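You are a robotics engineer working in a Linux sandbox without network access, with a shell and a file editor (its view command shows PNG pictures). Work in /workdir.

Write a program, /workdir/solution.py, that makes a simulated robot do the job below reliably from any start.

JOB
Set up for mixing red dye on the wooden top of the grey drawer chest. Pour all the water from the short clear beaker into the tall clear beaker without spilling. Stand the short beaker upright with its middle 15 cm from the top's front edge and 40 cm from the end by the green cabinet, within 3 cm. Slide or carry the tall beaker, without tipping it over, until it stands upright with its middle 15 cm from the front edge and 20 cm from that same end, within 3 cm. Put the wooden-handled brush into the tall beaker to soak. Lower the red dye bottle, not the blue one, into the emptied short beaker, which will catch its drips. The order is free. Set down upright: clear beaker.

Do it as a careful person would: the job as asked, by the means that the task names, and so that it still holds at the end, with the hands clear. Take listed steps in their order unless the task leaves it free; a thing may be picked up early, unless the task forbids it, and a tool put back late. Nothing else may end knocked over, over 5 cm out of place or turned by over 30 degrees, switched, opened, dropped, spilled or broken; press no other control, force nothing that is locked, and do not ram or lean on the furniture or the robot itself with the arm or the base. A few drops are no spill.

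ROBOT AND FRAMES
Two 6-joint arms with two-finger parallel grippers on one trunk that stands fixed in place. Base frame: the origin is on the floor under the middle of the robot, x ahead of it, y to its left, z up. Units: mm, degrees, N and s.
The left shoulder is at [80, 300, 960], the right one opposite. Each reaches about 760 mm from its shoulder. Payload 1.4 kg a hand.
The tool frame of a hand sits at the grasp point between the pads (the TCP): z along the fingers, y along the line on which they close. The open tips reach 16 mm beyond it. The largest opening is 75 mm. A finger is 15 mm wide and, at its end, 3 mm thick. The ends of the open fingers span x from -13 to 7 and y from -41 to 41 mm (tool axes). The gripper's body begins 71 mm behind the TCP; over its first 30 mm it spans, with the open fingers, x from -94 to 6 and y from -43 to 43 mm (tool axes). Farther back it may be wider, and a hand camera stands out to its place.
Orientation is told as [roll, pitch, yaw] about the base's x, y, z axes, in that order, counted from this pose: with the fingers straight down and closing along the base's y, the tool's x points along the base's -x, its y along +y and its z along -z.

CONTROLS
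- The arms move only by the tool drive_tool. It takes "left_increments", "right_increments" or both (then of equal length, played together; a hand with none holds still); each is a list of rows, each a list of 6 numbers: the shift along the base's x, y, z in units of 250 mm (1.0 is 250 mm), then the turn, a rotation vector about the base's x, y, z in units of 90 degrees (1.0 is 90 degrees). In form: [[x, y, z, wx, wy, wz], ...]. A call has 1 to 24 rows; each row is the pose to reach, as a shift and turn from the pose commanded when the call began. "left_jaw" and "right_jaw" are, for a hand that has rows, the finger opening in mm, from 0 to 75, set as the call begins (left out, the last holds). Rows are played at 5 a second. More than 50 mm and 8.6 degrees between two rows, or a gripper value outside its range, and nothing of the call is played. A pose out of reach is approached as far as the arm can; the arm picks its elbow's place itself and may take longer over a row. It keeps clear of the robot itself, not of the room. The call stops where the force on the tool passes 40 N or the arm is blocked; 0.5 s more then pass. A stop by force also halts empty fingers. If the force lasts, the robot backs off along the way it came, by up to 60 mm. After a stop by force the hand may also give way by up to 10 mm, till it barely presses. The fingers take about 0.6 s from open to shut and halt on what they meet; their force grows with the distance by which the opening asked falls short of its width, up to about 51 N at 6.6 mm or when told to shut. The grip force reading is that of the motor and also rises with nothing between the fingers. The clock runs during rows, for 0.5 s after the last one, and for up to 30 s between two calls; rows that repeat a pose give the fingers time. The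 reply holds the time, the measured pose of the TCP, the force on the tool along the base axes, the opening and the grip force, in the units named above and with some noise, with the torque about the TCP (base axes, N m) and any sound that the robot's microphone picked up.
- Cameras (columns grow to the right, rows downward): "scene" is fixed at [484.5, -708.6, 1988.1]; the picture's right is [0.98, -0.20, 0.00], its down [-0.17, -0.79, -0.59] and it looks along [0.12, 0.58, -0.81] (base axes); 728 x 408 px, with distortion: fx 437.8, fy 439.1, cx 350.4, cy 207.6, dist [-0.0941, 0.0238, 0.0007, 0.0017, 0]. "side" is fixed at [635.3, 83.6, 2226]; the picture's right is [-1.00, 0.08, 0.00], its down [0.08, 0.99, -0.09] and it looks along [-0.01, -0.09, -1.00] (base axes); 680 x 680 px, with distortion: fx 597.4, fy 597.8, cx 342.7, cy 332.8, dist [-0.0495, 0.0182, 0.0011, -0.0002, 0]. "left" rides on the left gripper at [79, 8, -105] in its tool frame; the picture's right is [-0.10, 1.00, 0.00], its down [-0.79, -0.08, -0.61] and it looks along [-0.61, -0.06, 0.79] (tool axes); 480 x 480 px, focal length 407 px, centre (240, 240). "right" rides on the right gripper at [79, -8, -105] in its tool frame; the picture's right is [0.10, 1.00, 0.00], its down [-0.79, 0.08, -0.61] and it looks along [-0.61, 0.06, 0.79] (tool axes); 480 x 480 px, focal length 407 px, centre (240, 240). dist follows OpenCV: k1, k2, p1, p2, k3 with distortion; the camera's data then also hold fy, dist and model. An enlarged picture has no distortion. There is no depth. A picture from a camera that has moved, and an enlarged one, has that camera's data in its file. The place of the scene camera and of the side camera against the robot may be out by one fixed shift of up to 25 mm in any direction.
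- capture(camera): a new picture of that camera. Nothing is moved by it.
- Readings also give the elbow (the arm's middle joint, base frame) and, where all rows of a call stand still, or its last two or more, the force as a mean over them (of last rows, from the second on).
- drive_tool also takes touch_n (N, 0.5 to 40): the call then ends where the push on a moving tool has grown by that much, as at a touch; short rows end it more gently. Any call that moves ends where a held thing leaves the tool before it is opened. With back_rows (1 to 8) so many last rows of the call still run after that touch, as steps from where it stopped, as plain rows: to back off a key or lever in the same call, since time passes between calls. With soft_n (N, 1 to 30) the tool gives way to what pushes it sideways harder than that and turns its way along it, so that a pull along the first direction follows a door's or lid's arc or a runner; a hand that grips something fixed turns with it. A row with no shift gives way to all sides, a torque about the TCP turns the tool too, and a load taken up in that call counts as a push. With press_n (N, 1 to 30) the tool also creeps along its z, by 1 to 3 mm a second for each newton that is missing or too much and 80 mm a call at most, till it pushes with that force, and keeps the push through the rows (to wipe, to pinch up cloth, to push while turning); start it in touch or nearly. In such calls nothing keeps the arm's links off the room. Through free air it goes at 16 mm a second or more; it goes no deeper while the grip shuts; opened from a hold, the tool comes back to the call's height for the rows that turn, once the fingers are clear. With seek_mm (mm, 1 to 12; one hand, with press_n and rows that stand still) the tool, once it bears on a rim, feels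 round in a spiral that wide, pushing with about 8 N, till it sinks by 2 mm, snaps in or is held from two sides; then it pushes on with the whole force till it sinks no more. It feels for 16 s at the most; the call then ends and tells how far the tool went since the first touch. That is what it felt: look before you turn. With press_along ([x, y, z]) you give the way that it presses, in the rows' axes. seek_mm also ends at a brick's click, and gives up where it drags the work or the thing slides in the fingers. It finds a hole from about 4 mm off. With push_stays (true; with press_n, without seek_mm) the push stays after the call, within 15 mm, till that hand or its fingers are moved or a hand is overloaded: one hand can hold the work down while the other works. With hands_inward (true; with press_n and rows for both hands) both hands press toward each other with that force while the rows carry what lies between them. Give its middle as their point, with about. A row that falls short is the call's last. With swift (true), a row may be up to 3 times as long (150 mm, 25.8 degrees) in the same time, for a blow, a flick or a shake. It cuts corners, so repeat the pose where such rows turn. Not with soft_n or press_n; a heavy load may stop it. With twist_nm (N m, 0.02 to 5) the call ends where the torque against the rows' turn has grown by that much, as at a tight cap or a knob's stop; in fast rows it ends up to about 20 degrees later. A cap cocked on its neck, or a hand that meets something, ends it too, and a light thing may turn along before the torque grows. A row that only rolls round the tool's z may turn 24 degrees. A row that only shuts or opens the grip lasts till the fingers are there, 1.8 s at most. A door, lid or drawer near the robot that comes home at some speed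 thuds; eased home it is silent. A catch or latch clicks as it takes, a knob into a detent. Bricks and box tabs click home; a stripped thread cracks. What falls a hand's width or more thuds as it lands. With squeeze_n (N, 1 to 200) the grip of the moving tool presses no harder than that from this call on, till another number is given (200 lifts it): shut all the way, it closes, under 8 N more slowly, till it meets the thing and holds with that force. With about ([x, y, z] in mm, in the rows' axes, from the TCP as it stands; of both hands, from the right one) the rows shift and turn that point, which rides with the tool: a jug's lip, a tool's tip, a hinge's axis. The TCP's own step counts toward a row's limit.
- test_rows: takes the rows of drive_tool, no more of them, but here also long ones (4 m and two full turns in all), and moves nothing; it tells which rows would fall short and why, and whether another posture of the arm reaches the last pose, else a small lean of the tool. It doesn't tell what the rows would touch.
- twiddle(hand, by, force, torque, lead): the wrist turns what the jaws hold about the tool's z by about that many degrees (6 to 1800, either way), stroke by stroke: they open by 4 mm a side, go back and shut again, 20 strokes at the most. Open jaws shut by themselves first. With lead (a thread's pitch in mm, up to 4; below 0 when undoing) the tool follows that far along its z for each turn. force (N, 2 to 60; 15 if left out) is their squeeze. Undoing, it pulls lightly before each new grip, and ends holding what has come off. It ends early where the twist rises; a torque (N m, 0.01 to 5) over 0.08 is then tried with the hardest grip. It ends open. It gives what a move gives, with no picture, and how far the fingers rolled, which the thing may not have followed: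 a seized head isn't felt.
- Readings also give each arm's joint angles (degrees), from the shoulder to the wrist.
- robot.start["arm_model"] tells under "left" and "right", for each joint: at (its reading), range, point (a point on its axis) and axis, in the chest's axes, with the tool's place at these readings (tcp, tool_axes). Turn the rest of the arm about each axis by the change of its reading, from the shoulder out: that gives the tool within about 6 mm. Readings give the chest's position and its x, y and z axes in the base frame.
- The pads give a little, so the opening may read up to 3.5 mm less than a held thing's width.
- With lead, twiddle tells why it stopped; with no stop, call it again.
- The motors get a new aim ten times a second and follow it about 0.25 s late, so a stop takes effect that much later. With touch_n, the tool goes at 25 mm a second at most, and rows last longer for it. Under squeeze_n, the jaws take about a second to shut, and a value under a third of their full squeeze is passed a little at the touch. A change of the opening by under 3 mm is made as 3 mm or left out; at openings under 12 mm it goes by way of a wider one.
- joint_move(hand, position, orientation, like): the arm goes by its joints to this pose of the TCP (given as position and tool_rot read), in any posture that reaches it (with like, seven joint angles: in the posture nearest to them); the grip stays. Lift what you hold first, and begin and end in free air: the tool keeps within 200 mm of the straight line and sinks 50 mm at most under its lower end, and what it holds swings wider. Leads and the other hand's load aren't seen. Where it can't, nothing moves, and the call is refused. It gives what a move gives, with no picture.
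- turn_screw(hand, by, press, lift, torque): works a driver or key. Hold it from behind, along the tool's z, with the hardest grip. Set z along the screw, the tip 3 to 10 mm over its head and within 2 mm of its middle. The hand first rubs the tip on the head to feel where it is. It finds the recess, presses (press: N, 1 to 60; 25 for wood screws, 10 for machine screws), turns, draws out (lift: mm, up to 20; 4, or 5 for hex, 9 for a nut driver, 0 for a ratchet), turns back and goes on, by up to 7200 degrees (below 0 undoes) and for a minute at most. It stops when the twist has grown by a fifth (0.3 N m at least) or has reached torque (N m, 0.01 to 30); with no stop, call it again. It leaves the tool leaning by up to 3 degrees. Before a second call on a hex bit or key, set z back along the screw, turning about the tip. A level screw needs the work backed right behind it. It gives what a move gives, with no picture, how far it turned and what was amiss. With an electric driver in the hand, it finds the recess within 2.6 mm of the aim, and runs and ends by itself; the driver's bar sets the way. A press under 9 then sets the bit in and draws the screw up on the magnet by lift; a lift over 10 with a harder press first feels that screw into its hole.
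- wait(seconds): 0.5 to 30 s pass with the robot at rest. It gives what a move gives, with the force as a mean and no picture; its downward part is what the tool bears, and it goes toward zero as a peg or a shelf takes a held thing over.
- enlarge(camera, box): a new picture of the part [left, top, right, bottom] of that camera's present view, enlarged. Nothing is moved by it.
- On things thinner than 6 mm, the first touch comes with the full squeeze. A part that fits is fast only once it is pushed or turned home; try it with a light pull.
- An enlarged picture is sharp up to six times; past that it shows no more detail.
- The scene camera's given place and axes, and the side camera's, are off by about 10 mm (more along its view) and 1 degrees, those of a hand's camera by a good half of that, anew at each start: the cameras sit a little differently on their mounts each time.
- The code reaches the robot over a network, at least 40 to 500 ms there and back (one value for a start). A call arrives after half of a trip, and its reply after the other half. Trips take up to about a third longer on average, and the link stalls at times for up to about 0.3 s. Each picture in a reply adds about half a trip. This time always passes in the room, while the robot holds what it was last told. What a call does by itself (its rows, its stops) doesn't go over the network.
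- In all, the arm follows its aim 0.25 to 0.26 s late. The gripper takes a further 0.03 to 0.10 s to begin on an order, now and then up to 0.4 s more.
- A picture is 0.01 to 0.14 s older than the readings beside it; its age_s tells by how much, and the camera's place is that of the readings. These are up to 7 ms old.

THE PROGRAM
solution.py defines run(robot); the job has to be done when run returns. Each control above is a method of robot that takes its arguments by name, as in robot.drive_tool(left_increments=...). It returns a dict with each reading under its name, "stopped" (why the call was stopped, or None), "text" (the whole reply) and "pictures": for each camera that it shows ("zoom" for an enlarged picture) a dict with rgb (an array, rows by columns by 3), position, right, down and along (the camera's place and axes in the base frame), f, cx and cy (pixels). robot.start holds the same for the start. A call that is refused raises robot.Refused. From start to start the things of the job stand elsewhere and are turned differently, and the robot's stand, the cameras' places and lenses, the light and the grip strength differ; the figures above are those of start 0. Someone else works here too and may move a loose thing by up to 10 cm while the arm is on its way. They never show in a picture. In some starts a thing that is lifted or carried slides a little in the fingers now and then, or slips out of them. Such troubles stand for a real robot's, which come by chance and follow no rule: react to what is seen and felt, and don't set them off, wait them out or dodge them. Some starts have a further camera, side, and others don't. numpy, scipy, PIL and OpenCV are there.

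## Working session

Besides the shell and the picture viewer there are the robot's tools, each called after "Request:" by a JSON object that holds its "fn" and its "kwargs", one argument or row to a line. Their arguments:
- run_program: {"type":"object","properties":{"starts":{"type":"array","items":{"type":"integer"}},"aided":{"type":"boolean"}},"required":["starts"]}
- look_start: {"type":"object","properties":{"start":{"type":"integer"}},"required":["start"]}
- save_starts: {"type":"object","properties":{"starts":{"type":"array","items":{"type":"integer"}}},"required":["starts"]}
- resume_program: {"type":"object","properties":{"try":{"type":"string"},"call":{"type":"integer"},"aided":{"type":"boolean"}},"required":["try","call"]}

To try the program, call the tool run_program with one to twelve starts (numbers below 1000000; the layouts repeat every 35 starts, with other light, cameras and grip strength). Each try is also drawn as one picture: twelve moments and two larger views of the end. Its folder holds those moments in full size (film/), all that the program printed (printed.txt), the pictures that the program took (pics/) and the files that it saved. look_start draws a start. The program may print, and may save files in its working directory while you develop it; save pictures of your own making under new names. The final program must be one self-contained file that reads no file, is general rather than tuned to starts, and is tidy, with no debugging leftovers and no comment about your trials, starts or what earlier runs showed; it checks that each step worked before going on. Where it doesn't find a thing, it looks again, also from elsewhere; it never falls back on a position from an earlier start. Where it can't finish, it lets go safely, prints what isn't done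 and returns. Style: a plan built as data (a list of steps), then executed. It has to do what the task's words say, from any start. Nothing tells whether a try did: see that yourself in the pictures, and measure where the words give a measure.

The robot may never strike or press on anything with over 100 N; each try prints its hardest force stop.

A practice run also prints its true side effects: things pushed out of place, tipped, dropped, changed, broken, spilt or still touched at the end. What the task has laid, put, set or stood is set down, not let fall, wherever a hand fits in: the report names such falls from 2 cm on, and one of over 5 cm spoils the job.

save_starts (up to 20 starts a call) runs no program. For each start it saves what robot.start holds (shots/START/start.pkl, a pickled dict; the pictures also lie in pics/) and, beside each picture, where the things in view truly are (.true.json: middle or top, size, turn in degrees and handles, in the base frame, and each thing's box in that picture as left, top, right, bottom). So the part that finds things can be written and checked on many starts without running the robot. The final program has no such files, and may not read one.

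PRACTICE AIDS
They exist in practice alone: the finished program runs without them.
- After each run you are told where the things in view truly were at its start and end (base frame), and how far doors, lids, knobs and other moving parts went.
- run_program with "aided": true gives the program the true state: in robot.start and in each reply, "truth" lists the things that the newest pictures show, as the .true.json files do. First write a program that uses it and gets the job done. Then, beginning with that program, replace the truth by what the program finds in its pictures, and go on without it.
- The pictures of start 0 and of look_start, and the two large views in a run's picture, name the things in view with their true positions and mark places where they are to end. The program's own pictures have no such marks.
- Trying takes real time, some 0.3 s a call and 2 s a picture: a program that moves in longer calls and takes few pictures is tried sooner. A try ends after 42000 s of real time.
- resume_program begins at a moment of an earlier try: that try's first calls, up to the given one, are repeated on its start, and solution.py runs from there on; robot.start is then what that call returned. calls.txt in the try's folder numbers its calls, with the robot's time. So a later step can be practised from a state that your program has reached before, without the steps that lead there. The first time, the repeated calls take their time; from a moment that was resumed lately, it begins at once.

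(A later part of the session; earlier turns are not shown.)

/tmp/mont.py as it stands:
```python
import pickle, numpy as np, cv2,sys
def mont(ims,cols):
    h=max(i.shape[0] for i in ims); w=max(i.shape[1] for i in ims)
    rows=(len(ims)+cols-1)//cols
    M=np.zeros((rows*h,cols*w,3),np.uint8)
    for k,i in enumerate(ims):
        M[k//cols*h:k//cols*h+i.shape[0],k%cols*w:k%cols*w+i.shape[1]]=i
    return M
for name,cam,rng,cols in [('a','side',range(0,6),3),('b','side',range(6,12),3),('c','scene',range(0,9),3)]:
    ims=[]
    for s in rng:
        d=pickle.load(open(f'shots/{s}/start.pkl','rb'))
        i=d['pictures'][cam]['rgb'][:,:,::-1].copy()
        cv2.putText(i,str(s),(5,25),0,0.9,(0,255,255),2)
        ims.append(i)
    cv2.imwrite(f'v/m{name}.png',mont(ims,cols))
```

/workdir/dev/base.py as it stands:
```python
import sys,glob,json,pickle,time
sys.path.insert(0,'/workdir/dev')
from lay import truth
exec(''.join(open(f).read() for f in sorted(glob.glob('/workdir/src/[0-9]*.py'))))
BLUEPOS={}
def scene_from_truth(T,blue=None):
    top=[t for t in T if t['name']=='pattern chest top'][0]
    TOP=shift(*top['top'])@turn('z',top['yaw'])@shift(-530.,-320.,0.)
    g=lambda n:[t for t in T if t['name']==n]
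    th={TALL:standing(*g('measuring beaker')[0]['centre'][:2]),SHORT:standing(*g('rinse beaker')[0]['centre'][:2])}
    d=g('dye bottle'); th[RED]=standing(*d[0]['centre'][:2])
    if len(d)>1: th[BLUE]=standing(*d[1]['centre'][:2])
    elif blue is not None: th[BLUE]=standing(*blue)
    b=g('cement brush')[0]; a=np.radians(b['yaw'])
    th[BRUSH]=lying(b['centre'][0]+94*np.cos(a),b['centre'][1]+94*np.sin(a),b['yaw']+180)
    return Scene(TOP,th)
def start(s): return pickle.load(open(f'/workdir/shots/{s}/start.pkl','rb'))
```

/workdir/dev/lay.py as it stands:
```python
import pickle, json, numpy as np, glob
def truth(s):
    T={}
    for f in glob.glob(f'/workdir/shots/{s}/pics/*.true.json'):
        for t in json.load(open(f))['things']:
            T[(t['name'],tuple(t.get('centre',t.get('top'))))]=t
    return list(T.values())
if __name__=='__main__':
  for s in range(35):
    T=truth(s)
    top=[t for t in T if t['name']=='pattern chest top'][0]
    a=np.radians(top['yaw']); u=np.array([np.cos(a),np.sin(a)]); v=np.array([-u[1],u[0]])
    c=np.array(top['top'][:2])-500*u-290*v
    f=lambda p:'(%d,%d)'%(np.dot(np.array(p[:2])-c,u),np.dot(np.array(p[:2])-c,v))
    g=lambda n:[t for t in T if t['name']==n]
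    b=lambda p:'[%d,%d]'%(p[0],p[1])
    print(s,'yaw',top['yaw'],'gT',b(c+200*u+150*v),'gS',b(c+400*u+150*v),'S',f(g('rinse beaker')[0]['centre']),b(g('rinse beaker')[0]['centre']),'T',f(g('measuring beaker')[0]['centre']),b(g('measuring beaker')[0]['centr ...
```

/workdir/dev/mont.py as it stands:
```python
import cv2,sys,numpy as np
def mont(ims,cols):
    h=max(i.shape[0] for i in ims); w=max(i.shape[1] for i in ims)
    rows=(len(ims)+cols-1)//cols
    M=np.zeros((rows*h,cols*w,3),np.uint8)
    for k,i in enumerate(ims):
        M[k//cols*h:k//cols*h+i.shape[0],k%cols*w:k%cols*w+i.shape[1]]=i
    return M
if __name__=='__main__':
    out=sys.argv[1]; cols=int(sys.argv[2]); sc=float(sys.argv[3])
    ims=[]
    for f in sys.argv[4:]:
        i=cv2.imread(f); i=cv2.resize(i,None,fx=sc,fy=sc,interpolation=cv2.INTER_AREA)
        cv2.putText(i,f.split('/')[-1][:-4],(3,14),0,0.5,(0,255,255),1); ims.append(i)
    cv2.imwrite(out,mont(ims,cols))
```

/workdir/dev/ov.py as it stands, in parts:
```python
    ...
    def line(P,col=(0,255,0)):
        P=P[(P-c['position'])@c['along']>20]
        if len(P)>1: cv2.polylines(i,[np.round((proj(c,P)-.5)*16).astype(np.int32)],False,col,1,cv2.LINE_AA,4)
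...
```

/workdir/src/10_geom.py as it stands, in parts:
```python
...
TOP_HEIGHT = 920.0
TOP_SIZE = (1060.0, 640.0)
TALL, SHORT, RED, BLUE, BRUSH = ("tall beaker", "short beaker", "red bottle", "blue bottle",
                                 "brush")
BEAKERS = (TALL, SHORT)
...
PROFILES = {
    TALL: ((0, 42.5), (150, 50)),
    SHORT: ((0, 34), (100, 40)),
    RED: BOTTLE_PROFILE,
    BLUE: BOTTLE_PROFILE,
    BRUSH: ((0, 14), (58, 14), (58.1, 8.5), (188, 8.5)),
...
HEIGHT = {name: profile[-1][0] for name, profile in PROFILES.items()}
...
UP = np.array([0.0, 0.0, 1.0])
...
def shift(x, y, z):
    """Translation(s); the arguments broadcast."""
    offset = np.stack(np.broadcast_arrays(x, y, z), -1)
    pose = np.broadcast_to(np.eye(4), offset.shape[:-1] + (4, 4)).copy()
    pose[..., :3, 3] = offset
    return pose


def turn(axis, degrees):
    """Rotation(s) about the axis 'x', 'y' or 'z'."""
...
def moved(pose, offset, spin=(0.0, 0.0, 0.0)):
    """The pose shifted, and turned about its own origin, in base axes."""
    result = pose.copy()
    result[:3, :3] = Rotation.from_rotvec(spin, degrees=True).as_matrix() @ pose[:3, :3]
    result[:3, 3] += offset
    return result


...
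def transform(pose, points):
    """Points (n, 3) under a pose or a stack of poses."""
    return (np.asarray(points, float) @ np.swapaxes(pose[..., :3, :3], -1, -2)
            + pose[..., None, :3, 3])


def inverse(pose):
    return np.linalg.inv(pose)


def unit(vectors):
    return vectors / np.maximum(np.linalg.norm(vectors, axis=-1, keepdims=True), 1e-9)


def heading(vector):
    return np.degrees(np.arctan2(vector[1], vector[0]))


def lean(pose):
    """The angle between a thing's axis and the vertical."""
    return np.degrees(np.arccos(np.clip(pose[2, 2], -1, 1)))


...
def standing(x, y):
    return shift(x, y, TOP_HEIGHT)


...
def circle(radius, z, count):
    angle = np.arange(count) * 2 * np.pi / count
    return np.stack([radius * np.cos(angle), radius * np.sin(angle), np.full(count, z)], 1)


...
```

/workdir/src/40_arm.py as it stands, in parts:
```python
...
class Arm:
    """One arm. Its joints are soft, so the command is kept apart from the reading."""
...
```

View /workdir/v/a.png

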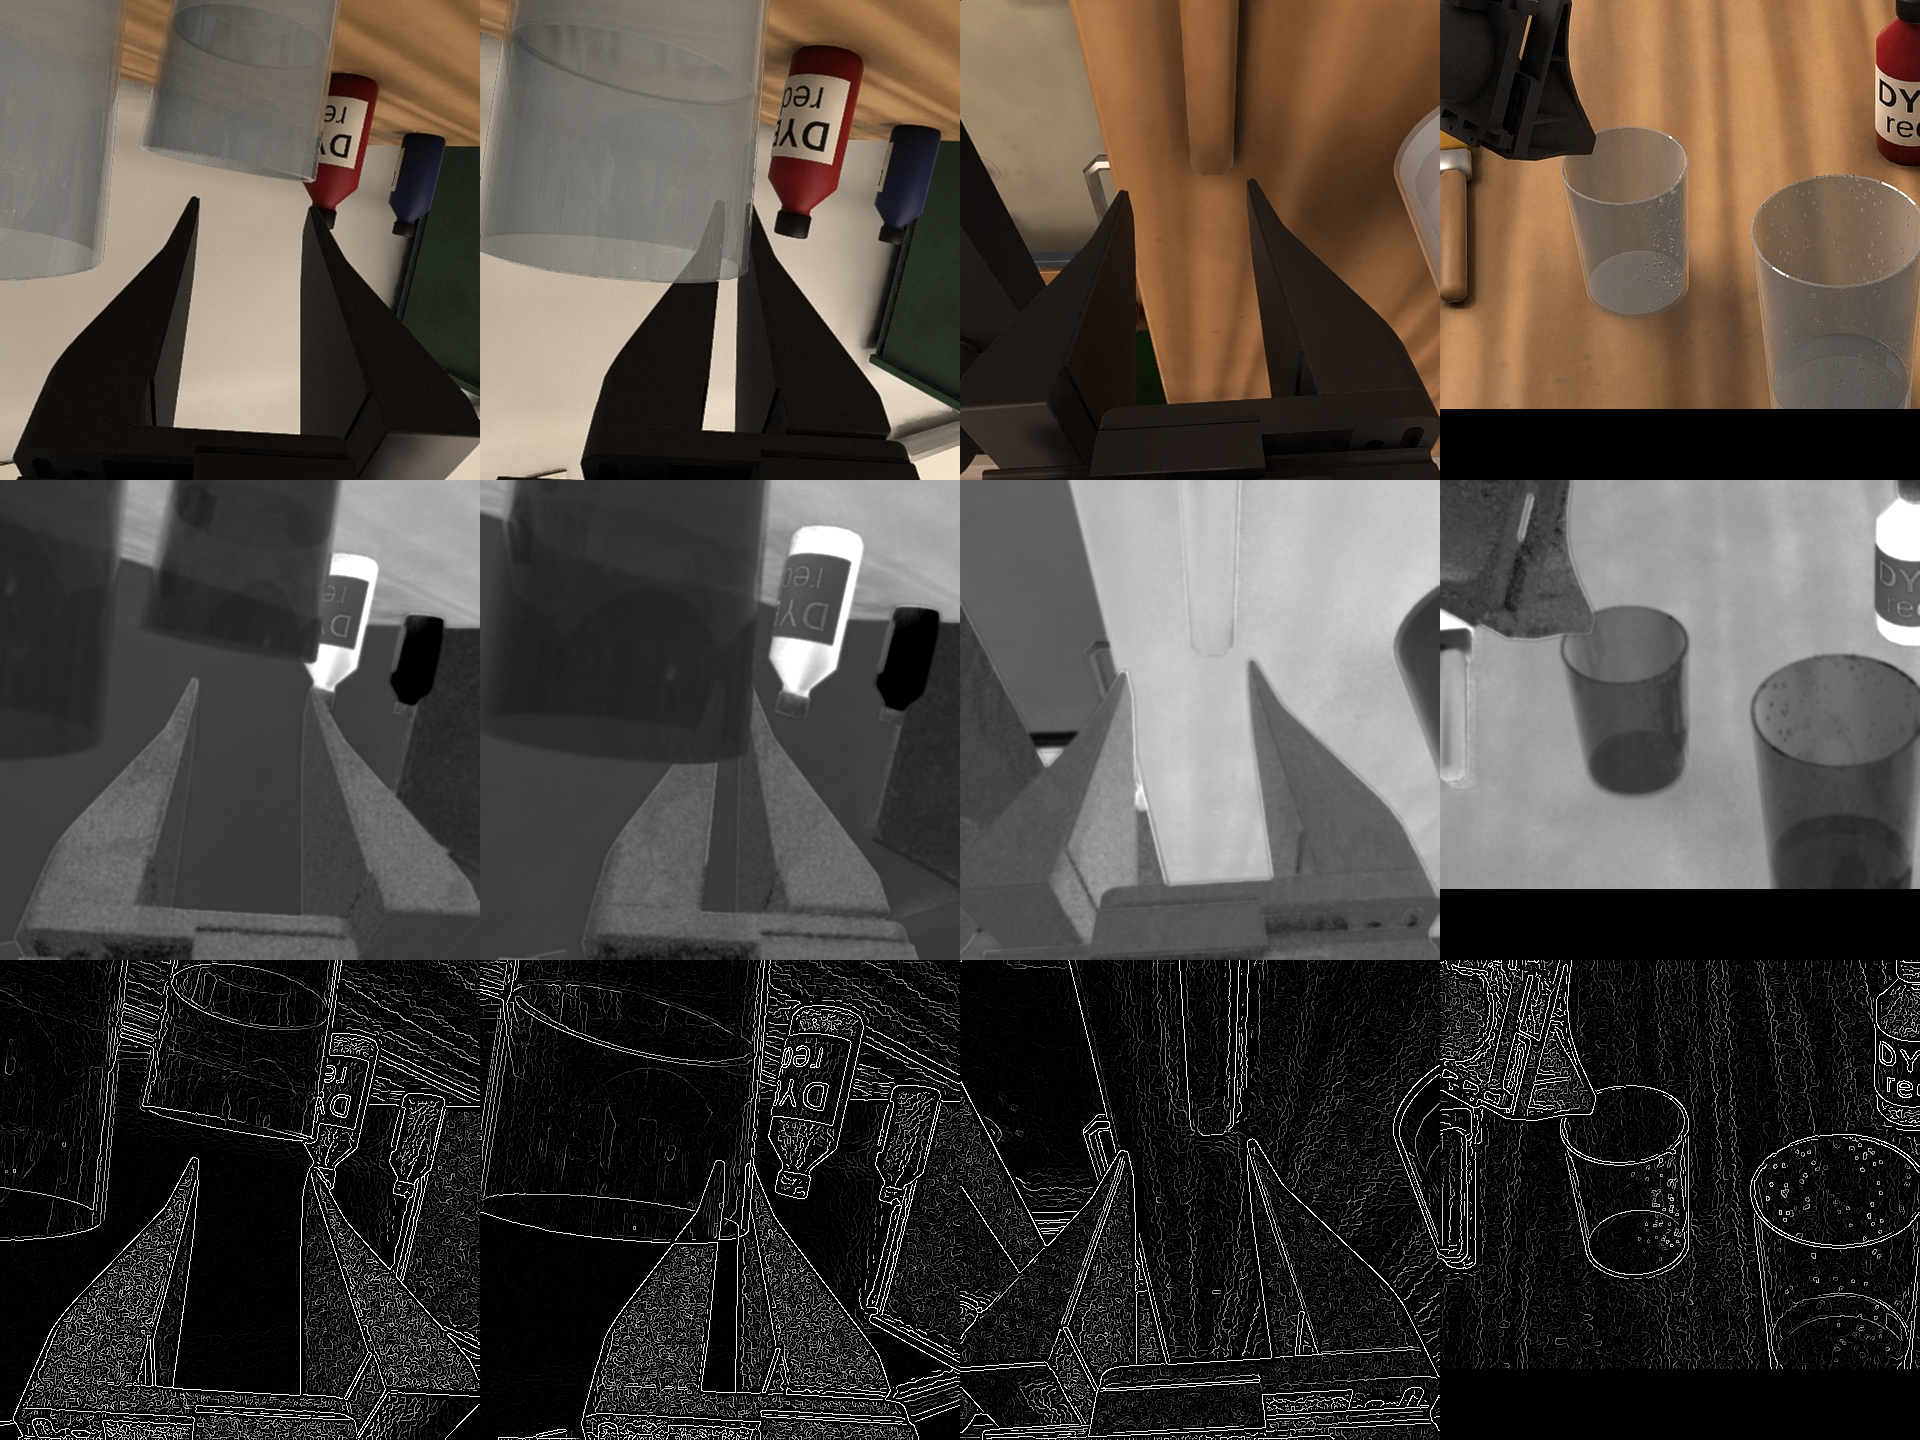

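```bash
cd /workdir && cat > dev/f2.py <<'EOF'
from base import *
from mont import mont
ims=[]
for side in ('left','right'):
    A=np.stack([start(s)['pictures'][side]['rgb'] for s in range(40)]).astype(np.float32)
    ims.append((np.median(A,0)[...,::-1]/255)**.6*255)
    print([ (round(start(s)['pictures'][side]['f']),start(s)[side+'_gripper_width']) for s in range(0,40,4)])
for s in (0,3,7,12,19,25): ims.append((start(s)['pictures']['left']['rgb'][...,::-1]/255)**.6*255)
cv2.imwrite('/workdir/v/a.png',mont([i.astype(np.uint8) for i in ims],4))
st=start(3)
for s in (0,3,7):
  st=start(s)
  class R: start=st
  for side in ('left','right'):
    p=st['pictures'][side]; C=np.eye(4); C[:3]=np.c_[p['right'],p['down'],p['along'],p['position']]
    print((inverse(Arm(R,side).pose)@C)[:3].round(3).tolist())
EOF
cd dev && python3 f2.py
```

```text
[(407, 75.0), (407, 74.9), (407, 75.0), (407, 75.0), (407, 75.0), (407, 74.9), (407, 74.9), (407, 75.0), (407, 75.0), (407, 75.0)]
[(407, 75.0), (407, 74.9), (407, 75.0), (407, 75.0), (407, 75.0), (407, 74.9), (407, 74.9), (407, 75.0), (407, 75.0), (407, 75.0)]
[[-0.098, -0.787, -0.608, 79.575], [0.995, -0.078, -0.06, 6.536], [-0.0, -0.611, 0.791, -104.114]]
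[[0.096, -0.788, -0.608, 78.769], [0.995, 0.076, 0.059, -6.945], [-0.0, -0.611, 0.792, -104.854]]
[[-0.096, -0.787, -0.609, 79.793], [0.995, -0.076, -0.06, 6.891], [0.001, -0.612, 0.791, -104.515]]
[[0.098, -0.788, -0.608, 78.708], [0.995, 0.078, 0.059, -6.571], [0.001, -0.611, 0.792, -104.625]]
[[-0.098, -0.787, -0.609, 79.695], [0.995, -0.079, -0.058, 6.935], [-0.002, -0.612, 0.791, -104.112]]
[[0.098, -0.786, -0.61, 78.666], [0.995, 0.076, 0.061, -6.847], [-0.002, -0.613, 0.79, -104.877]]
```

View /workdir/v/a.png

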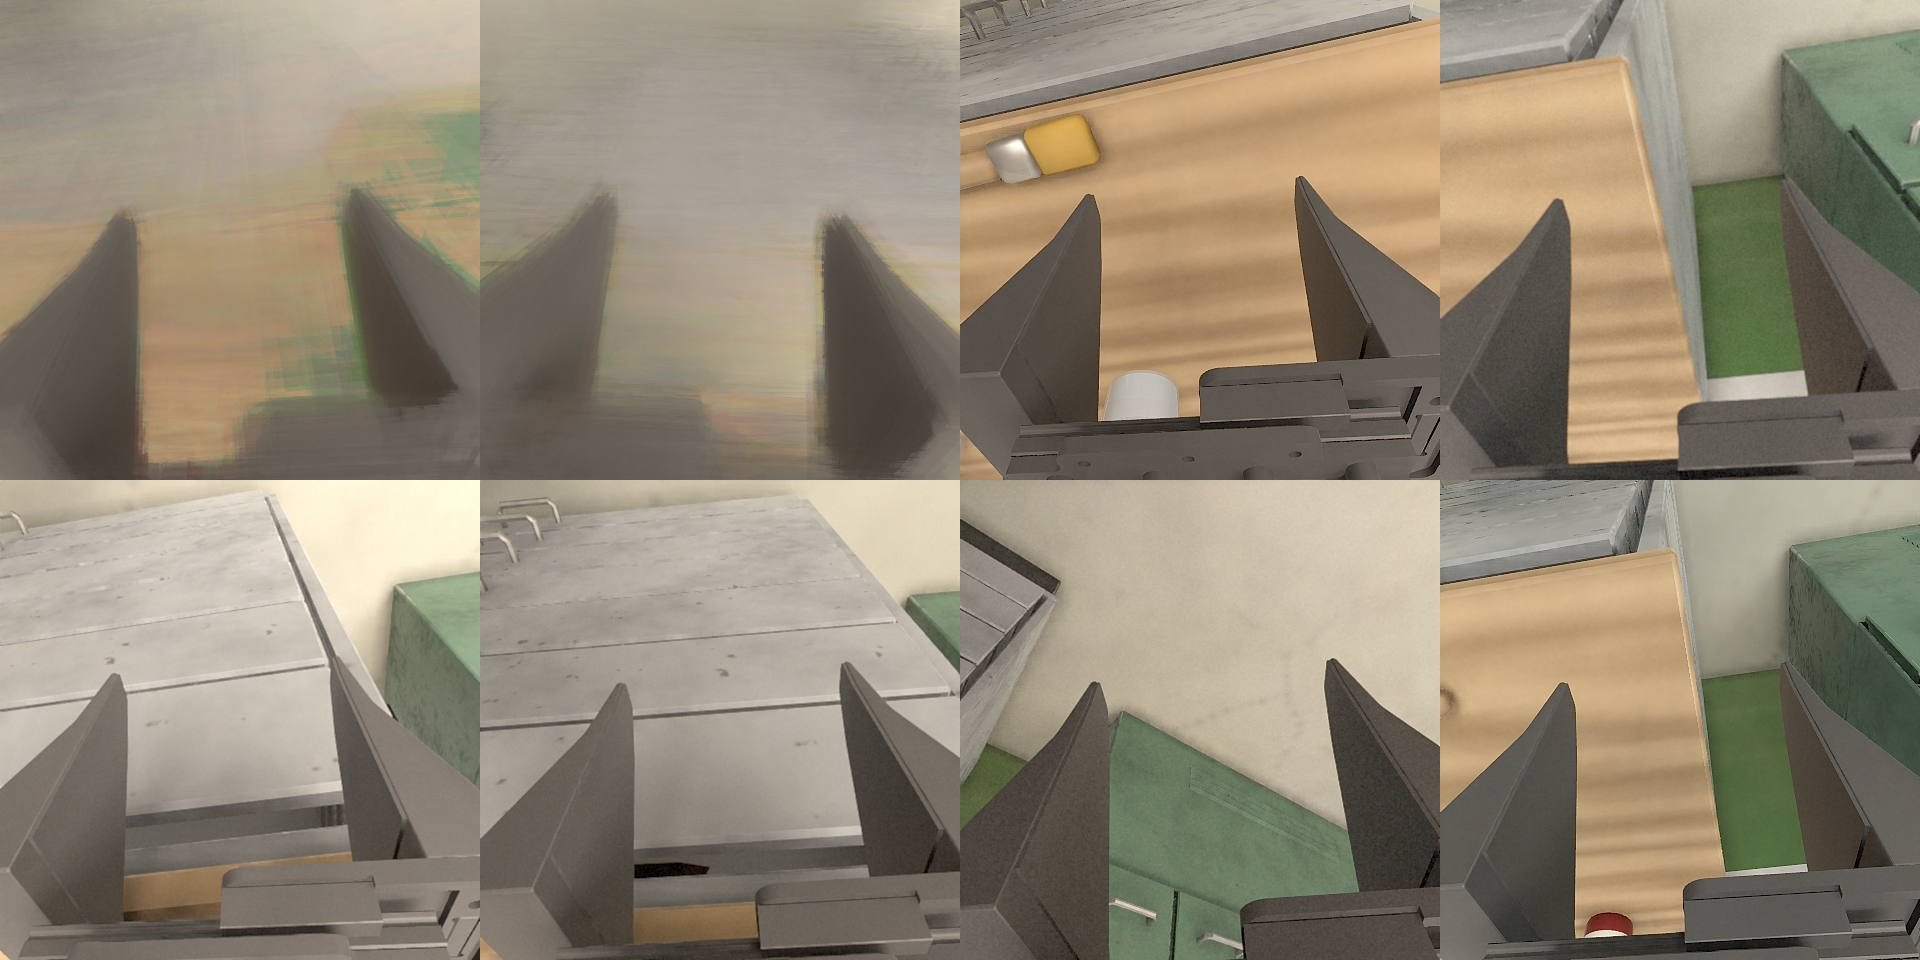

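```bash
cd /workdir && cat > src/30_view.py <<'EOF'


# ------------------------------------------------------------------------------ seeing

TOP, FINGERS = "top", "fingers"
PLAIN, COOL, WOODEN, REDDISH, BLUISH, YELLOW, DARK = range(7)

# The tint in which a thing's outline stands out from its ground: (up to z, tint).
TINTS = {
    TALL: ((150, COOL),),
    SHORT: ((100, COOL),),
    RED: ((110, REDDISH), (130, DARK)),
    BLUE: ((110, BLUISH), (130, DARK)),
    BRUSH: ((33, YELLOW), (58, COOL), (188, PLAIN)),
}


def blurred(image, sigma):
    return cv2.GaussianBlur(image, (0, 0), sigma)


class View:
    """A picture without distortion, with its camera's pose, its edges and its tints."""

    def __init__(self, picture):
        self.f, self.centre = picture["f"], np.array([picture["cx"], picture["cy"]])
        self.pose = np.eye(4)
        self.pose[:3] = np.column_stack([picture[key] for key in
                                         ("right", "down", "along", "position")])
        rgb = np.asarray(picture["rgb"], np.float32)
        if "dist" in picture:
            lens, pinhole = (np.array([[self.f, 0, self.centre[0]], [0, fy, self.centre[1]],
                                       [0, 0, 1]]) for fy in (picture["fy"], self.f))
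            rgb = cv2.undistort(rgb, lens, np.array(picture["dist"]), None, pinhole)
        red, green, blue = cv2.split(np.log(blurred(rgb, 1.0) + 14))
        light, warmth = (red + green + blue) / 3, red - blue
        ramp = lambda value, low, high: np.clip((value - low) / (high - low), 0, 1)
        self.tints = np.dstack([
            0 * light, -7 * warmth, 3 * ramp(warmth, 0.3, 0.7), 3 * ramp(red - green, 0.6, 1.0),
            3 * ramp(-warmth, 0.05, 0.4), 3 * ramp(green - blue, 0.65, 1.0), -3 * light])
        self.edges = self.thin_edges([light, warmth])
        self.cover = np.full(light.shape, np.inf, np.float32)
        self.levels = {}

    @staticmethod
    def thin_edges(channels):
        """Edges one pixel wide, each as its strength times the cosine and the sine of
        twice its normal's angle."""
        slope = sum((cv2.Sobel(c, -1, 1, 0) + 1j * cv2.Sobel(c, -1, 0, 1)) ** 2 for c in channels)
        energy, angle = np.abs(slope), np.angle(slope) / 2
        rows, columns = np.indices(energy.shape, dtype=np.float32)
        beside = [cv2.remap(energy, columns + s * np.cos(angle), rows + s * np.sin(angle),
                            cv2.INTER_LINEAR) for s in (-1, 1)]
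        grain = np.clip(6 * np.median(energy), 0.02, 0.1)
        edges = (energy >= np.maximum(*beside)) * slope / (energy + grain)
        return np.dstack([edges.real, edges.imag]).astype(np.float32)

    def level(self, blur):
        """The edges and the tints, blurred by about that many pixels."""
        blur = 2 ** (np.round(2 * np.log2(np.clip(blur, 1, 24))) / 2)
        if blur not in self.levels:
            edges = 4 * blur * (blurred(self.edges, blur) - blurred(self.edges, 3 * blur))
            self.levels[blur] = edges, blurred(self.tints, 0.6 * blur), blur
        return self.levels[blur]

    def pixels(self, points):
        """The pixels and the depths of points in the base frame."""
        local = (points - self.pose[:3, 3]) @ self.pose[:3, :3]
        depth = np.maximum(local[..., 2], 1.0)
        return self.f * local[..., :2] / depth[..., None] + self.centre, depth

    def sample(self, image, pixels, *channel):
        column, row = (np.clip(pixels[..., k] + 0.5, 0, image.shape[1 - k] - 1).astype(np.intp)
                       for k in (0, 1))
        return image[(row, column, *channel)]

    def hide(self, centres, radii):
        """Note spheres that hide what lies behind them."""
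        pixels, depths = self.pixels(centres)
        for pixel, depth, radius in zip(pixels, depths, radii):
            if depth > radius:
                disc = np.full_like(self.cover, np.inf)
                cv2.circle(disc, pixel.round().astype(int).tolist(), int(self.f * radius / depth),
                           float(depth), -1)
                np.minimum(self.cover, disc, out=self.cover)

    def evidence(self, shape, poses, blur):
        """For each pose of a shape: how well the picture matches the part of its outline
        that is in sight, and which share of the outline that is. blur is in mm."""
        eye = np.einsum("nij,ni->nj", poses[:, :3, :3], self.pose[:3, 3] - poses[:, :3, 3])
        middle, reach, inner, shown, tint = shape.outline(eye)
        pixels, depth = self.pixels(transform(poses, middle))
        tangent = self.pixels(transform(poses, middle + reach))[0] - pixels
        weight = shown * np.linalg.norm(tangent, axis=-1) * depth
        normal = unit(tangent[..., ::-1] * [1, -1])
        normal *= np.sign(((self.pixels(transform(poses, inner))[0] - pixels) * normal)
                          .sum(-1, keepdims=True))
        edges, tints, blur = self.level(blur * self.f / np.median(depth[:, 0]))
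        edge = self.sample(edges, pixels)
        edge = (edge[..., 0] * (normal[..., 0] ** 2 - normal[..., 1] ** 2)
                + edge[..., 1] * 2 * normal[..., 0] * normal[..., 1])
        step = normal * (1.5 + blur)
        contrast = self.sample(tints, pixels + step, tint) - self.sample(tints, pixels - step, tint)
        size = np.array(self.cover.shape[::-1])
        seen = weight * ((np.abs(pixels - size / 2) < size / 2 - 3).all(-1)
                         & (depth < self.sample(self.cover, pixels)))
        count = 1 + (tint != PLAIN)
        in_sight = (seen * count).sum(1) + 1e-9
        match = (seen * (np.tanh(1.5 * edge) + np.tanh(contrast))).sum(1) / in_sight
        return match, in_sight / ((weight * count).sum(1) + 1e-9)


class Lathe:
    """The outline of a thing that is round about its z axis."""

    def __init__(self, name):
        corners = np.array([(0, 0), *PROFILES[name], (HEIGHT[name], 0)], float)
        self.middle, self.clear = np.array([0, 0, HEIGHT[name] / 2]), name in BEAKERS
        faces = np.diff(corners, axis=0)
        normals = unit(faces[:, ::-1] * [-1, 1])
        self.sides = np.array([(*(corner + face * (k + 0.5) / count), *(face / count), *normal)
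                               for corner, face, normal in zip(corners, faces, normals)
                               for count in [int(np.ceil(face[0] / 12 - 0.1))]
                               for k in range(count)]).T
        self.rings = np.array([(*corner, 2 * np.pi * k / count, 2 * np.pi / count, *below, *above)
                               for corner, below, above in zip(corners[1:], normals, normals[1:])
                               for count in [int(corner[1] / 2) + 4] for k in range(count)]).T
        heights = np.concatenate([self.sides[0], self.sides[0], self.rings[0]])
        limits, tints = np.transpose(TINTS[name])
        self.tint = tints[np.searchsorted(limits, heights)]
        self.inner = np.outer(np.clip(heights, 6, HEIGHT[name] - 6), UP)

    def outline(self, eye):
        """As seen from each eye point: the middles of short lines, their lengths as vectors,
        points on their inner sides, whether they show, and the tint inside them."""
        def around(z, radius, angle):
            return np.stack(np.broadcast_arrays(radius * np.cos(angle), radius * np.sin(angle), z), -1)

        distance, height = np.hypot(eye[:, :1], eye[:, 1:2]) + 1e-6, eye[:, 2:]
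        bearing = np.arctan2(eye[:, 1:2], eye[:, :1])
        z, radius, rise, widening, up, out = self.sides
        cosine = (radius - (height - z) * up / out) / distance
        parts = [(around(z, radius, angle), around(rise, widening, angle), np.abs(cosine) < 1, True)
                 for sign in (-1, 1) for angle in [bearing + sign * np.arccos(np.clip(cosine, -1, 1))]]
        z, radius, angle, arc, *normals = self.rings
        below, above = (up * (height - z) + out * (distance * np.cos(angle) - radius) > 0
                        for up, out in (normals[:2], normals[2:]))
        parts.append((around(z, radius, bearing + angle),
                      around(0, radius * arc, bearing + angle + np.pi / 2),
                      (below != above) | self.clear, below != above))
        middle, reach, shown = (np.concatenate([part[k] for part in parts], 1) for k in range(3))
        outer = np.concatenate([np.broadcast_to(part[3], part[2].shape) for part in parts], 1)
        return middle, reach, self.inner, shown, np.where(outer, self.tint, PLAIN)


class Border:
    """The outline along fixed corner points, which go round a body of one tint."""

    def __init__(self, chains, tint, spacing, middle):
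        lines = []
        for chain in map(np.asarray, chains):
            for start, end in zip(chain, chain[1:]):
                count = int(np.linalg.norm(end - start) / spacing) + 1
                lines += [(start + (end - start) * (k + 0.5) / count, (end - start) / count,
                           (chain[0] + chain[-1] + chain[len(chain) // 2]) / 3)
                          for k in range(count)]
        self.lines, self.tint, self.middle = np.swapaxes(lines, 0, 1), tint, np.asarray(middle)

    def outline(self, eye):
        return *self.lines, 1.0, np.full(len(self.lines[0]), self.tint)


SHAPES = {name: Lathe(name) for name in PROFILES}
TOP_CORNERS = np.array([(0, 0, 0), (1, 0, 0), (1, 1, 0), (0, 1, 0), (0, 0, 0)]) * (*TOP_SIZE, 0)
TOP_SHAPE = Border([TOP_CORNERS[:3], TOP_CORNERS[2:]], WOODEN, 25.0, TOP_CORNERS[2] / 2)


@dataclass
class Sighting:
    pose: np.ndarray
    match: float
    in_sight: float


def fit(views, shape, guess, spread, blur, seeds=None):
    """The pose near the guess in which a shape explains the views best.

    spread holds how far the guess may be off: three shifts, and three turns about the
    shape's middle. The search begins at the seeds (such changes), if given, and under that
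    much blur, which is then taken away by stages.
    """
    spread = np.asarray(spread, float)
    pivot = transform(guess, [shape.middle])[0]
    lever = np.linalg.norm(shape.middle) * np.pi / 180
    random = np.random.default_rng(0)

    def poses_of(changes):
        poses = shift(*(pivot + changes[:, :3]).T)
        poses[:, :3, :3] = Rotation.from_rotvec(changes[:, 3:], degrees=True).as_matrix()
        return poses @ shift(*-pivot) @ guess

    def merit(changes):
        poses = poses_of(changes)
        looks = (view.evidence(shape, poses, blur) for view in views)
        return (60 * sum((match - 0.25) * share for match, share in looks)
                - 0.5 * ((changes / np.maximum(spread, 1e-6)) ** 2).sum(1))

    changes = random.normal(0, 1, (2500, 6)) * spread if seeds is None else seeds
    while True:
        merits = np.concatenate([merit(changes[k:k + 2500]) for k in range(0, len(changes), 2500)])
        best = changes[np.argsort(-merits)[:30]]
        if blur < 0.5:
            break
        blur *= 0.78
        parent, a, b = best[random.integers(0, len(best), (3, 300))]
        jitter = np.minimum(0.7 * blur / np.repeat((1, lever), 3), 0.5 * spread)
        changes = np.concatenate([best, parent + 0.6 * (a - b) * random.random((300, 1))
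                                  + jitter * random.normal(0, 1, (300, 6))])
    pose = poses_of(best[:8].mean(0, keepdims=True))
    match, share = np.concatenate([view.evidence(shape, pose, 1.5) for view in views], 1)
    return Sighting(pose[0], match @ share / (share.sum() + 1e-9), share.sum())


def grid(*ranges):
    """Changes for fit: all mixes of these shifts along x and y and turns about z."""
    x, y, spin = (values.ravel() for values in np.meshgrid(*ranges))
    return np.column_stack([x, y, 0 * x, 0 * x, 0 * x, spin])


def find_top(view):
    """The top's pose as a fixed camera sees it, wherever it stands before the robot."""
    ahead = standing(600.0, 0.0) @ turn("z", -90.0) @ shift(*-TOP_SHAPE.middle)
    seeds = grid(np.arange(-330, 331, 40), np.arange(-750, 751, 40), np.arange(-65, 66, 5))
    rough = fit([view], TOP_SHAPE, ahead, (500, 800, 0, 0, 0, 60), 30.0, seeds)
    return fit([view], TOP_SHAPE, rough.pose, (20, 20, 22, 1.2, 1.2, 1.5), 14.0)


def levelling(view, top):
    """The change to a camera's pose that brings the top it sees level and to its height."""
    eye = shift(*view.pose[:3, 3])
    spin = np.degrees(np.cross(top[:3, 2], UP))
    change = moved(eye, np.zeros(3), spin) @ inverse(eye)
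    return shift(0.0, 0.0, TOP_HEIGHT - (change @ top)[2, 3]) @ change
EOF
cat >> dev/base.py <<'EOF'
def draw(img,view,shape,pose,col=(0,255,0),s=1):
    eye=transform(inverse(pose),[view.pose[:3,3]])
    m,r,i,shown,tint=shape.outline(eye)
    a=view.pixels(transform(pose[None],m-r*.3))[0][0]; b=view.pixels(transform(pose[None],m+r*.3))[0][0]
    shown=np.broadcast_to(shown,(1,len(a)))[0]
    for p,q,k in zip(a,b,shown):
        if k and np.abs(p).max()<5000: cv2.line(img,tuple(((p+.5)*s*16-8).astype(int).tolist()),tuple(((q+.5)*s*16-8).astype(int).tolist()),col,1,cv2.LINE_AA,4)
def bgr(pic):
    rgb=pic['rgb']
    if 'dist' in pic:
        K=lambda fy:np.array([[pic['f'],0,pic['cx']],[0,fy,pic['cy']],[0,0,1]])
        rgb=cv2.undistort(rgb,K(pic['fy']),np.array(pic['dist']),None,K(pic['f']))
    return np.ascontiguousarray(rgb[...,::-1])
EOF
cat > dev/t_top.py <<'EOF'
from base import *
from mont import mont
ims=[]; out={}
for s in range(int(sys.argv[1]),int(sys.argv[2])):
    st=start(s); sc=scene_from_truth(truth(s)); line='%2d'%s
    for cam in ('scene','side'):
        t=time.time(); v=View(st['pictures'][cam]); f=find_top(v); c=levelling(v,f.pose); T=c@f.pose
        e=transform(T,[(300,200,0)])[0]-transform(sc.top,[(300,200,0)])[0]
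        line+=' | m %.2f s %.2f err %5.1f %5.1f yaw %4.1f dz %5.1f tilt %.1f t %.1f'%(f.match,f.in_sight,e[0],e[1],heading(T[:,0])-heading(sc.top[:,0]),920-transform(f.pose,[TOP_SHAPE.middle])[0,2],lean(f.pose),time.time()-t)
        out[s,cam]=(f.pose,e)
        im=bgr(st['pictures'][cam]); draw(im,v,TOP_SHAPE,f.pose); cv2.imwrite(f'/workdir/v/top_{s}_{cam}.png',im)
    print(line,flush=True)
pickle.dump(out,open(f'/workdir/v/top_{sys.argv[1]}.pkl','wb'))
EOF
cd dev && export OMP_NUM_THREADS=1 OPENBLAS_NUM_THREADS=1; (python3 t_top.py 0 20 > /tmp/a & python3 t_top.py 20 40 > /tmp/b; wait; cat /tmp/a /tmp/b)
```

```text
 0 | m 0.78 s 0.82 err  18.6  11.3 yaw -0.7 dz   0.4 tilt 0.9 t 6.6 | m 0.84 s 1.00 err  -0.1 -11.1 yaw -0.2 dz -12.4 tilt 0.2 t 7.7
 1 | m 0.81 s 1.00 err  11.3 -13.6 yaw  0.7 dz  -8.5 tilt 0.1 t 6.6 | m 0.82 s 1.00 err  10.5  -0.7 yaw -0.5 dz -23.9 tilt 0.5 t 5.0
 2 | m 0.54 s 1.00 err -14.8 123.9 yaw -0.2 dz -22.5 tilt 1.5 t 4.0 | m 0.82 s 1.00 err   5.8  -0.8 yaw  0.5 dz   2.4 tilt 0.2 t 4.8
 3 | m 0.84 s 1.00 err -32.9   9.4 yaw  0.8 dz  -5.2 tilt 0.9 t 3.8 | m 0.85 s 1.00 err  -3.0  -0.7 yaw -0.4 dz  -7.8 tilt 0.7 t 5.1
 4 | m 0.82 s 1.00 err -20.2 -11.3 yaw  0.8 dz -23.3 tilt 1.2 t 4.0 | m 0.81 s 0.98 err  -7.1  -9.9 yaw  0.4 dz   7.8 tilt 0.3 t 5.5
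 5 | m 0.82 s 0.77 err  -0.2   5.2 yaw  0.2 dz -11.4 tilt 0.1 t 4.0 | m 0.82 s 1.00 err  -3.5  -0.6 yaw -0.8 dz -21.6 tilt 0.3 t 4.3
 6 | m 0.78 s 1.00 err  -2.3   8.6 yaw  0.5 dz -18.7 tilt 0.6 t 4.5 | m 0.85 s 1.00 err  -8.2  -3.0 yaw  0.7 dz   8.6 tilt 0.3 t 4.9
 7 | m 0.82 s 1.00 err  14.9   8.5 yaw  0.2 dz -22.2 tilt 0.4 t 4.4 | m 0.81 s 1.00 err   2.3   6.4 yaw  0.5 dz  -3.9 tilt 0.1 t 4.4
 8 | m 0.85 s 1.00 err  15.5  -0.2 yaw  1.3 dz -17.0 tilt 0.1 t 5.4 | m 0.91 s 1.00 err  -7.3  -9.2 yaw  0.1 dz  -9.8 tilt 0.6 t 3.7
 9 | m 0.77 s 0.85 err   6.3  -2.1 yaw -0.1 dz -13.5 tilt 0.6 t 4.8 | m 0.77 s 1.00 err   5.6   4.2 yaw  0.9 dz -15.4 tilt 0.2 t 4.6
10 | m 0.80 s 1.00 err -22.6  -6.1 yaw  0.2 dz -11.4 tilt 0.3 t 4.0 | m 0.81 s 1.00 err  -4.5  -7.9 yaw -0.3 dz  -9.7 tilt 0.1 t 4.3
11 | m 0.80 s 0.97 err  -8.2   4.4 yaw -0.8 dz  -1.0 tilt 0.4 t 3.3 | m 0.84 s 1.00 err -14.3   8.1 yaw -0.1 dz -17.4 tilt 0.5 t 3.7
12 | m 0.43 s 1.00 err  -3.3 198.7 yaw  0.9 dz   2.0 tilt 0.5 t 4.0 | m 0.82 s 1.00 err   7.5  -4.1 yaw  0.4 dz  -6.3 tilt 0.9 t 5.0
13 | m 0.83 s 1.00 err -16.2   3.5 yaw -0.4 dz -32.0 tilt 0.2 t 4.8 | m 0.85 s 1.00 err   8.3  -8.9 yaw -0.4 dz -16.5 tilt 1.1 t 6.0
14 | m 0.79 s 0.97 err -19.9   1.4 yaw -0.5 dz -15.9 tilt 0.7 t 4.6 | m 0.83 s 1.00 err  -0.8   4.3 yaw -0.5 dz  -9.0 tilt 0.1 t 5.3
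15 | m 0.74 s 0.82 err -34.3  -6.7 yaw  0.5 dz  10.0 tilt 1.7 t 4.4 | m 0.81 s 1.00 err -11.8  20.8 yaw  0.1 dz -17.5 tilt 0.8 t 5.2
16 | m 0.82 s 0.92 err  -5.6 -10.7 yaw  0.5 dz -26.1 tilt 1.1 t 5.4 | m 0.90 s 1.00 err  -2.0  -3.3 yaw  0.0 dz   1.5 tilt 0.1 t 4.5
17 | m 0.76 s 1.00 err  -2.8 -10.3 yaw -0.5 dz  10.3 tilt 0.5 t 5.1 | m 0.85 s 0.96 err -14.8 -10.5 yaw  0.1 dz -12.4 tilt 0.2 t 6.9
18 | m 0.82 s 1.00 err -25.1  14.2 yaw  1.2 dz  -9.2 tilt 0.2 t 6.0 | m 0.87 s 1.00 err   1.5   7.8 yaw -0.3 dz  -2.7 tilt 0.3 t 5.8
19 | m 0.81 s 0.99 err  -2.5  18.1 yaw  0.7 dz -20.3 tilt 0.8 t 5.1 | m 0.81 s 1.00 err  -7.3  20.5 yaw  0.6 dz  -3.9 tilt 0.4 t 6.9
20 | m 0.82 s 1.00 err   9.7   6.9 yaw -1.1 dz -26.9 tilt 0.5 t 4.3 | m 0.87 s 1.00 err   1.5   1.3 yaw -0.2 dz   2.6 tilt 0.2 t 4.9
21 | m 0.83 s 1.00 err -24.5   3.3 yaw  0.1 dz -33.6 tilt 0.8 t 3.4 | m 0.70 s 1.00 err   0.8  18.7 yaw -0.9 dz   4.6 tilt 0.3 t 7.0
22 | m 0.75 s 0.88 err  16.7   3.1 yaw  0.8 dz -18.4 tilt 0.3 t 4.1 | m 0.88 s 1.00 err   3.8  -3.5 yaw  0.3 dz  -3.7 tilt 0.4 t 5.4
23 | m 0.80 s 1.00 err  -5.2 -19.0 yaw -0.3 dz -23.7 tilt 0.7 t 3.8 | m 0.81 s 1.00 err   8.9   8.1 yaw -0.4 dz  -8.6 tilt 0.3 t 5.1
24 | m 0.79 s 0.87 err  -0.3 -11.6 yaw  0.3 dz -10.8 tilt 0.5 t 3.5 | m 0.80 s 1.00 err -15.0   0.2 yaw  1.0 dz -15.0 tilt 0.7 t 4.5
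25 | m 0.80 s 0.98 err  -8.3 -14.8 yaw -1.2 dz  -9.8 tilt 0.7 t 4.9 | m 0.90 s 1.00 err -21.8 -10.5 yaw  0.1 dz -11.8 tilt 0.8 t 3.4
26 | m 0.78 s 0.82 err  -9.8   6.6 yaw  0.3 dz -22.0 tilt 0.3 t 4.3 | m 0.88 s 0.93 err  -3.3   4.8 yaw  0.4 dz -26.0 tilt 0.4 t 6.8
27 | m 0.73 s 0.87 err  -7.1   4.2 yaw  0.5 dz  -6.2 tilt 0.4 t 6.1 | m 0.83 s 1.00 err -13.3 -11.2 yaw  1.0 dz  -4.1 tilt 0.3 t 3.5
28 | m 0.80 s 0.82 err   1.3   5.8 yaw -1.0 dz  12.0 tilt 1.0 t 4.4 | m 0.84 s 1.00 err  -4.6  -5.6 yaw  0.1 dz  -7.5 tilt 1.0 t 4.3
29 | m 0.83 s 0.87 err  -9.0  -4.1 yaw -0.9 dz -10.2 tilt 0.4 t 5.1 | m 0.86 s 1.00 err  -1.0  -2.3 yaw -0.5 dz  -9.6 tilt 0.5 t 4.9
30 | m 0.81 s 0.93 err   2.4  -7.0 yaw -0.0 dz  -2.9 tilt 0.2 t 3.6 | m 0.87 s 1.00 err   6.0  -5.9 yaw -0.0 dz  -6.5 tilt 0.2 t 4.7
31 | m 0.81 s 1.00 err -16.2  -3.3 yaw -0.0 dz  -2.8 tilt 0.5 t 3.3 | m 0.75 s 1.00 err  -1.2  24.3 yaw -0.0 dz -17.1 tilt 0.7 t 4.6
32 | m 0.79 s 0.86 err   8.5  -8.0 yaw  0.1 dz  23.0 tilt 0.6 t 4.1 | m 0.86 s 1.00 err -11.8  -0.9 yaw  1.0 dz -19.7 tilt 0.6 t 4.0
33 | m 0.85 s 0.83 err   5.0 -11.2 yaw -0.8 dz -13.2 tilt 0.4 t 3.8 | m 0.87 s 1.00 err   1.0   2.3 yaw -0.2 dz  -6.9 tilt 0.3 t 4.0
34 | m 0.80 s 0.79 err   5.1  -9.0 yaw  0.1 dz -24.4 tilt 1.1 t 3.1 | m 0.81 s 1.00 err   2.4  -5.3 yaw -0.7 dz -15.3 tilt 0.4 t 4.4
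35 | m 0.76 s 0.79 err  18.1  14.2 yaw -1.0 dz -26.3 tilt 0.8 t 4.8 | m 0.80 s 1.00 err   5.6 -10.8 yaw -0.0 dz  -6.6 tilt 0.7 t 3.7
36 | m 0.78 s 0.85 err   5.2   9.7 yaw  0.4 dz -22.6 tilt 0.3 t 4.9 | m 0.82 s 1.00 err  12.8  -6.1 yaw -0.2 dz  -7.1 tilt 0.2 t 4.9
37 | m 0.83 s 0.91 err  -4.8  12.6 yaw -0.2 dz  -4.2 tilt 0.6 t 3.3 | m 0.83 s 1.00 err  -0.1  -1.6 yaw  0.6 dz   4.7 tilt 0.5 t 4.4
38 | m 0.83 s 0.85 err -12.4  -5.5 yaw -0.2 dz -25.7 tilt 0.4 t 3.7 | m 0.80 s 0.91 err   8.5  -1.4 yaw  0.4 dz -12.9 tilt 0.8 t 5.6
39 | m 0.82 s 1.00 err   3.6  13.4 yaw -0.4 dz -26.3 tilt 0.3 t 4.4 | m 0.80 s 1.00 err -12.2  21.8 yaw  0.2 dz -26.4 tilt 0.8 t 7.9
```

```bash
cd /workdir && python3 dev/mont.py v/a.png 2 1.3 v/top_2_scene.png v/top_12_scene.png v/top_21_scene.png v/top_13_scene.png v/top_15_scene.png v/top_3_scene.png
```

```text
(no output)
```

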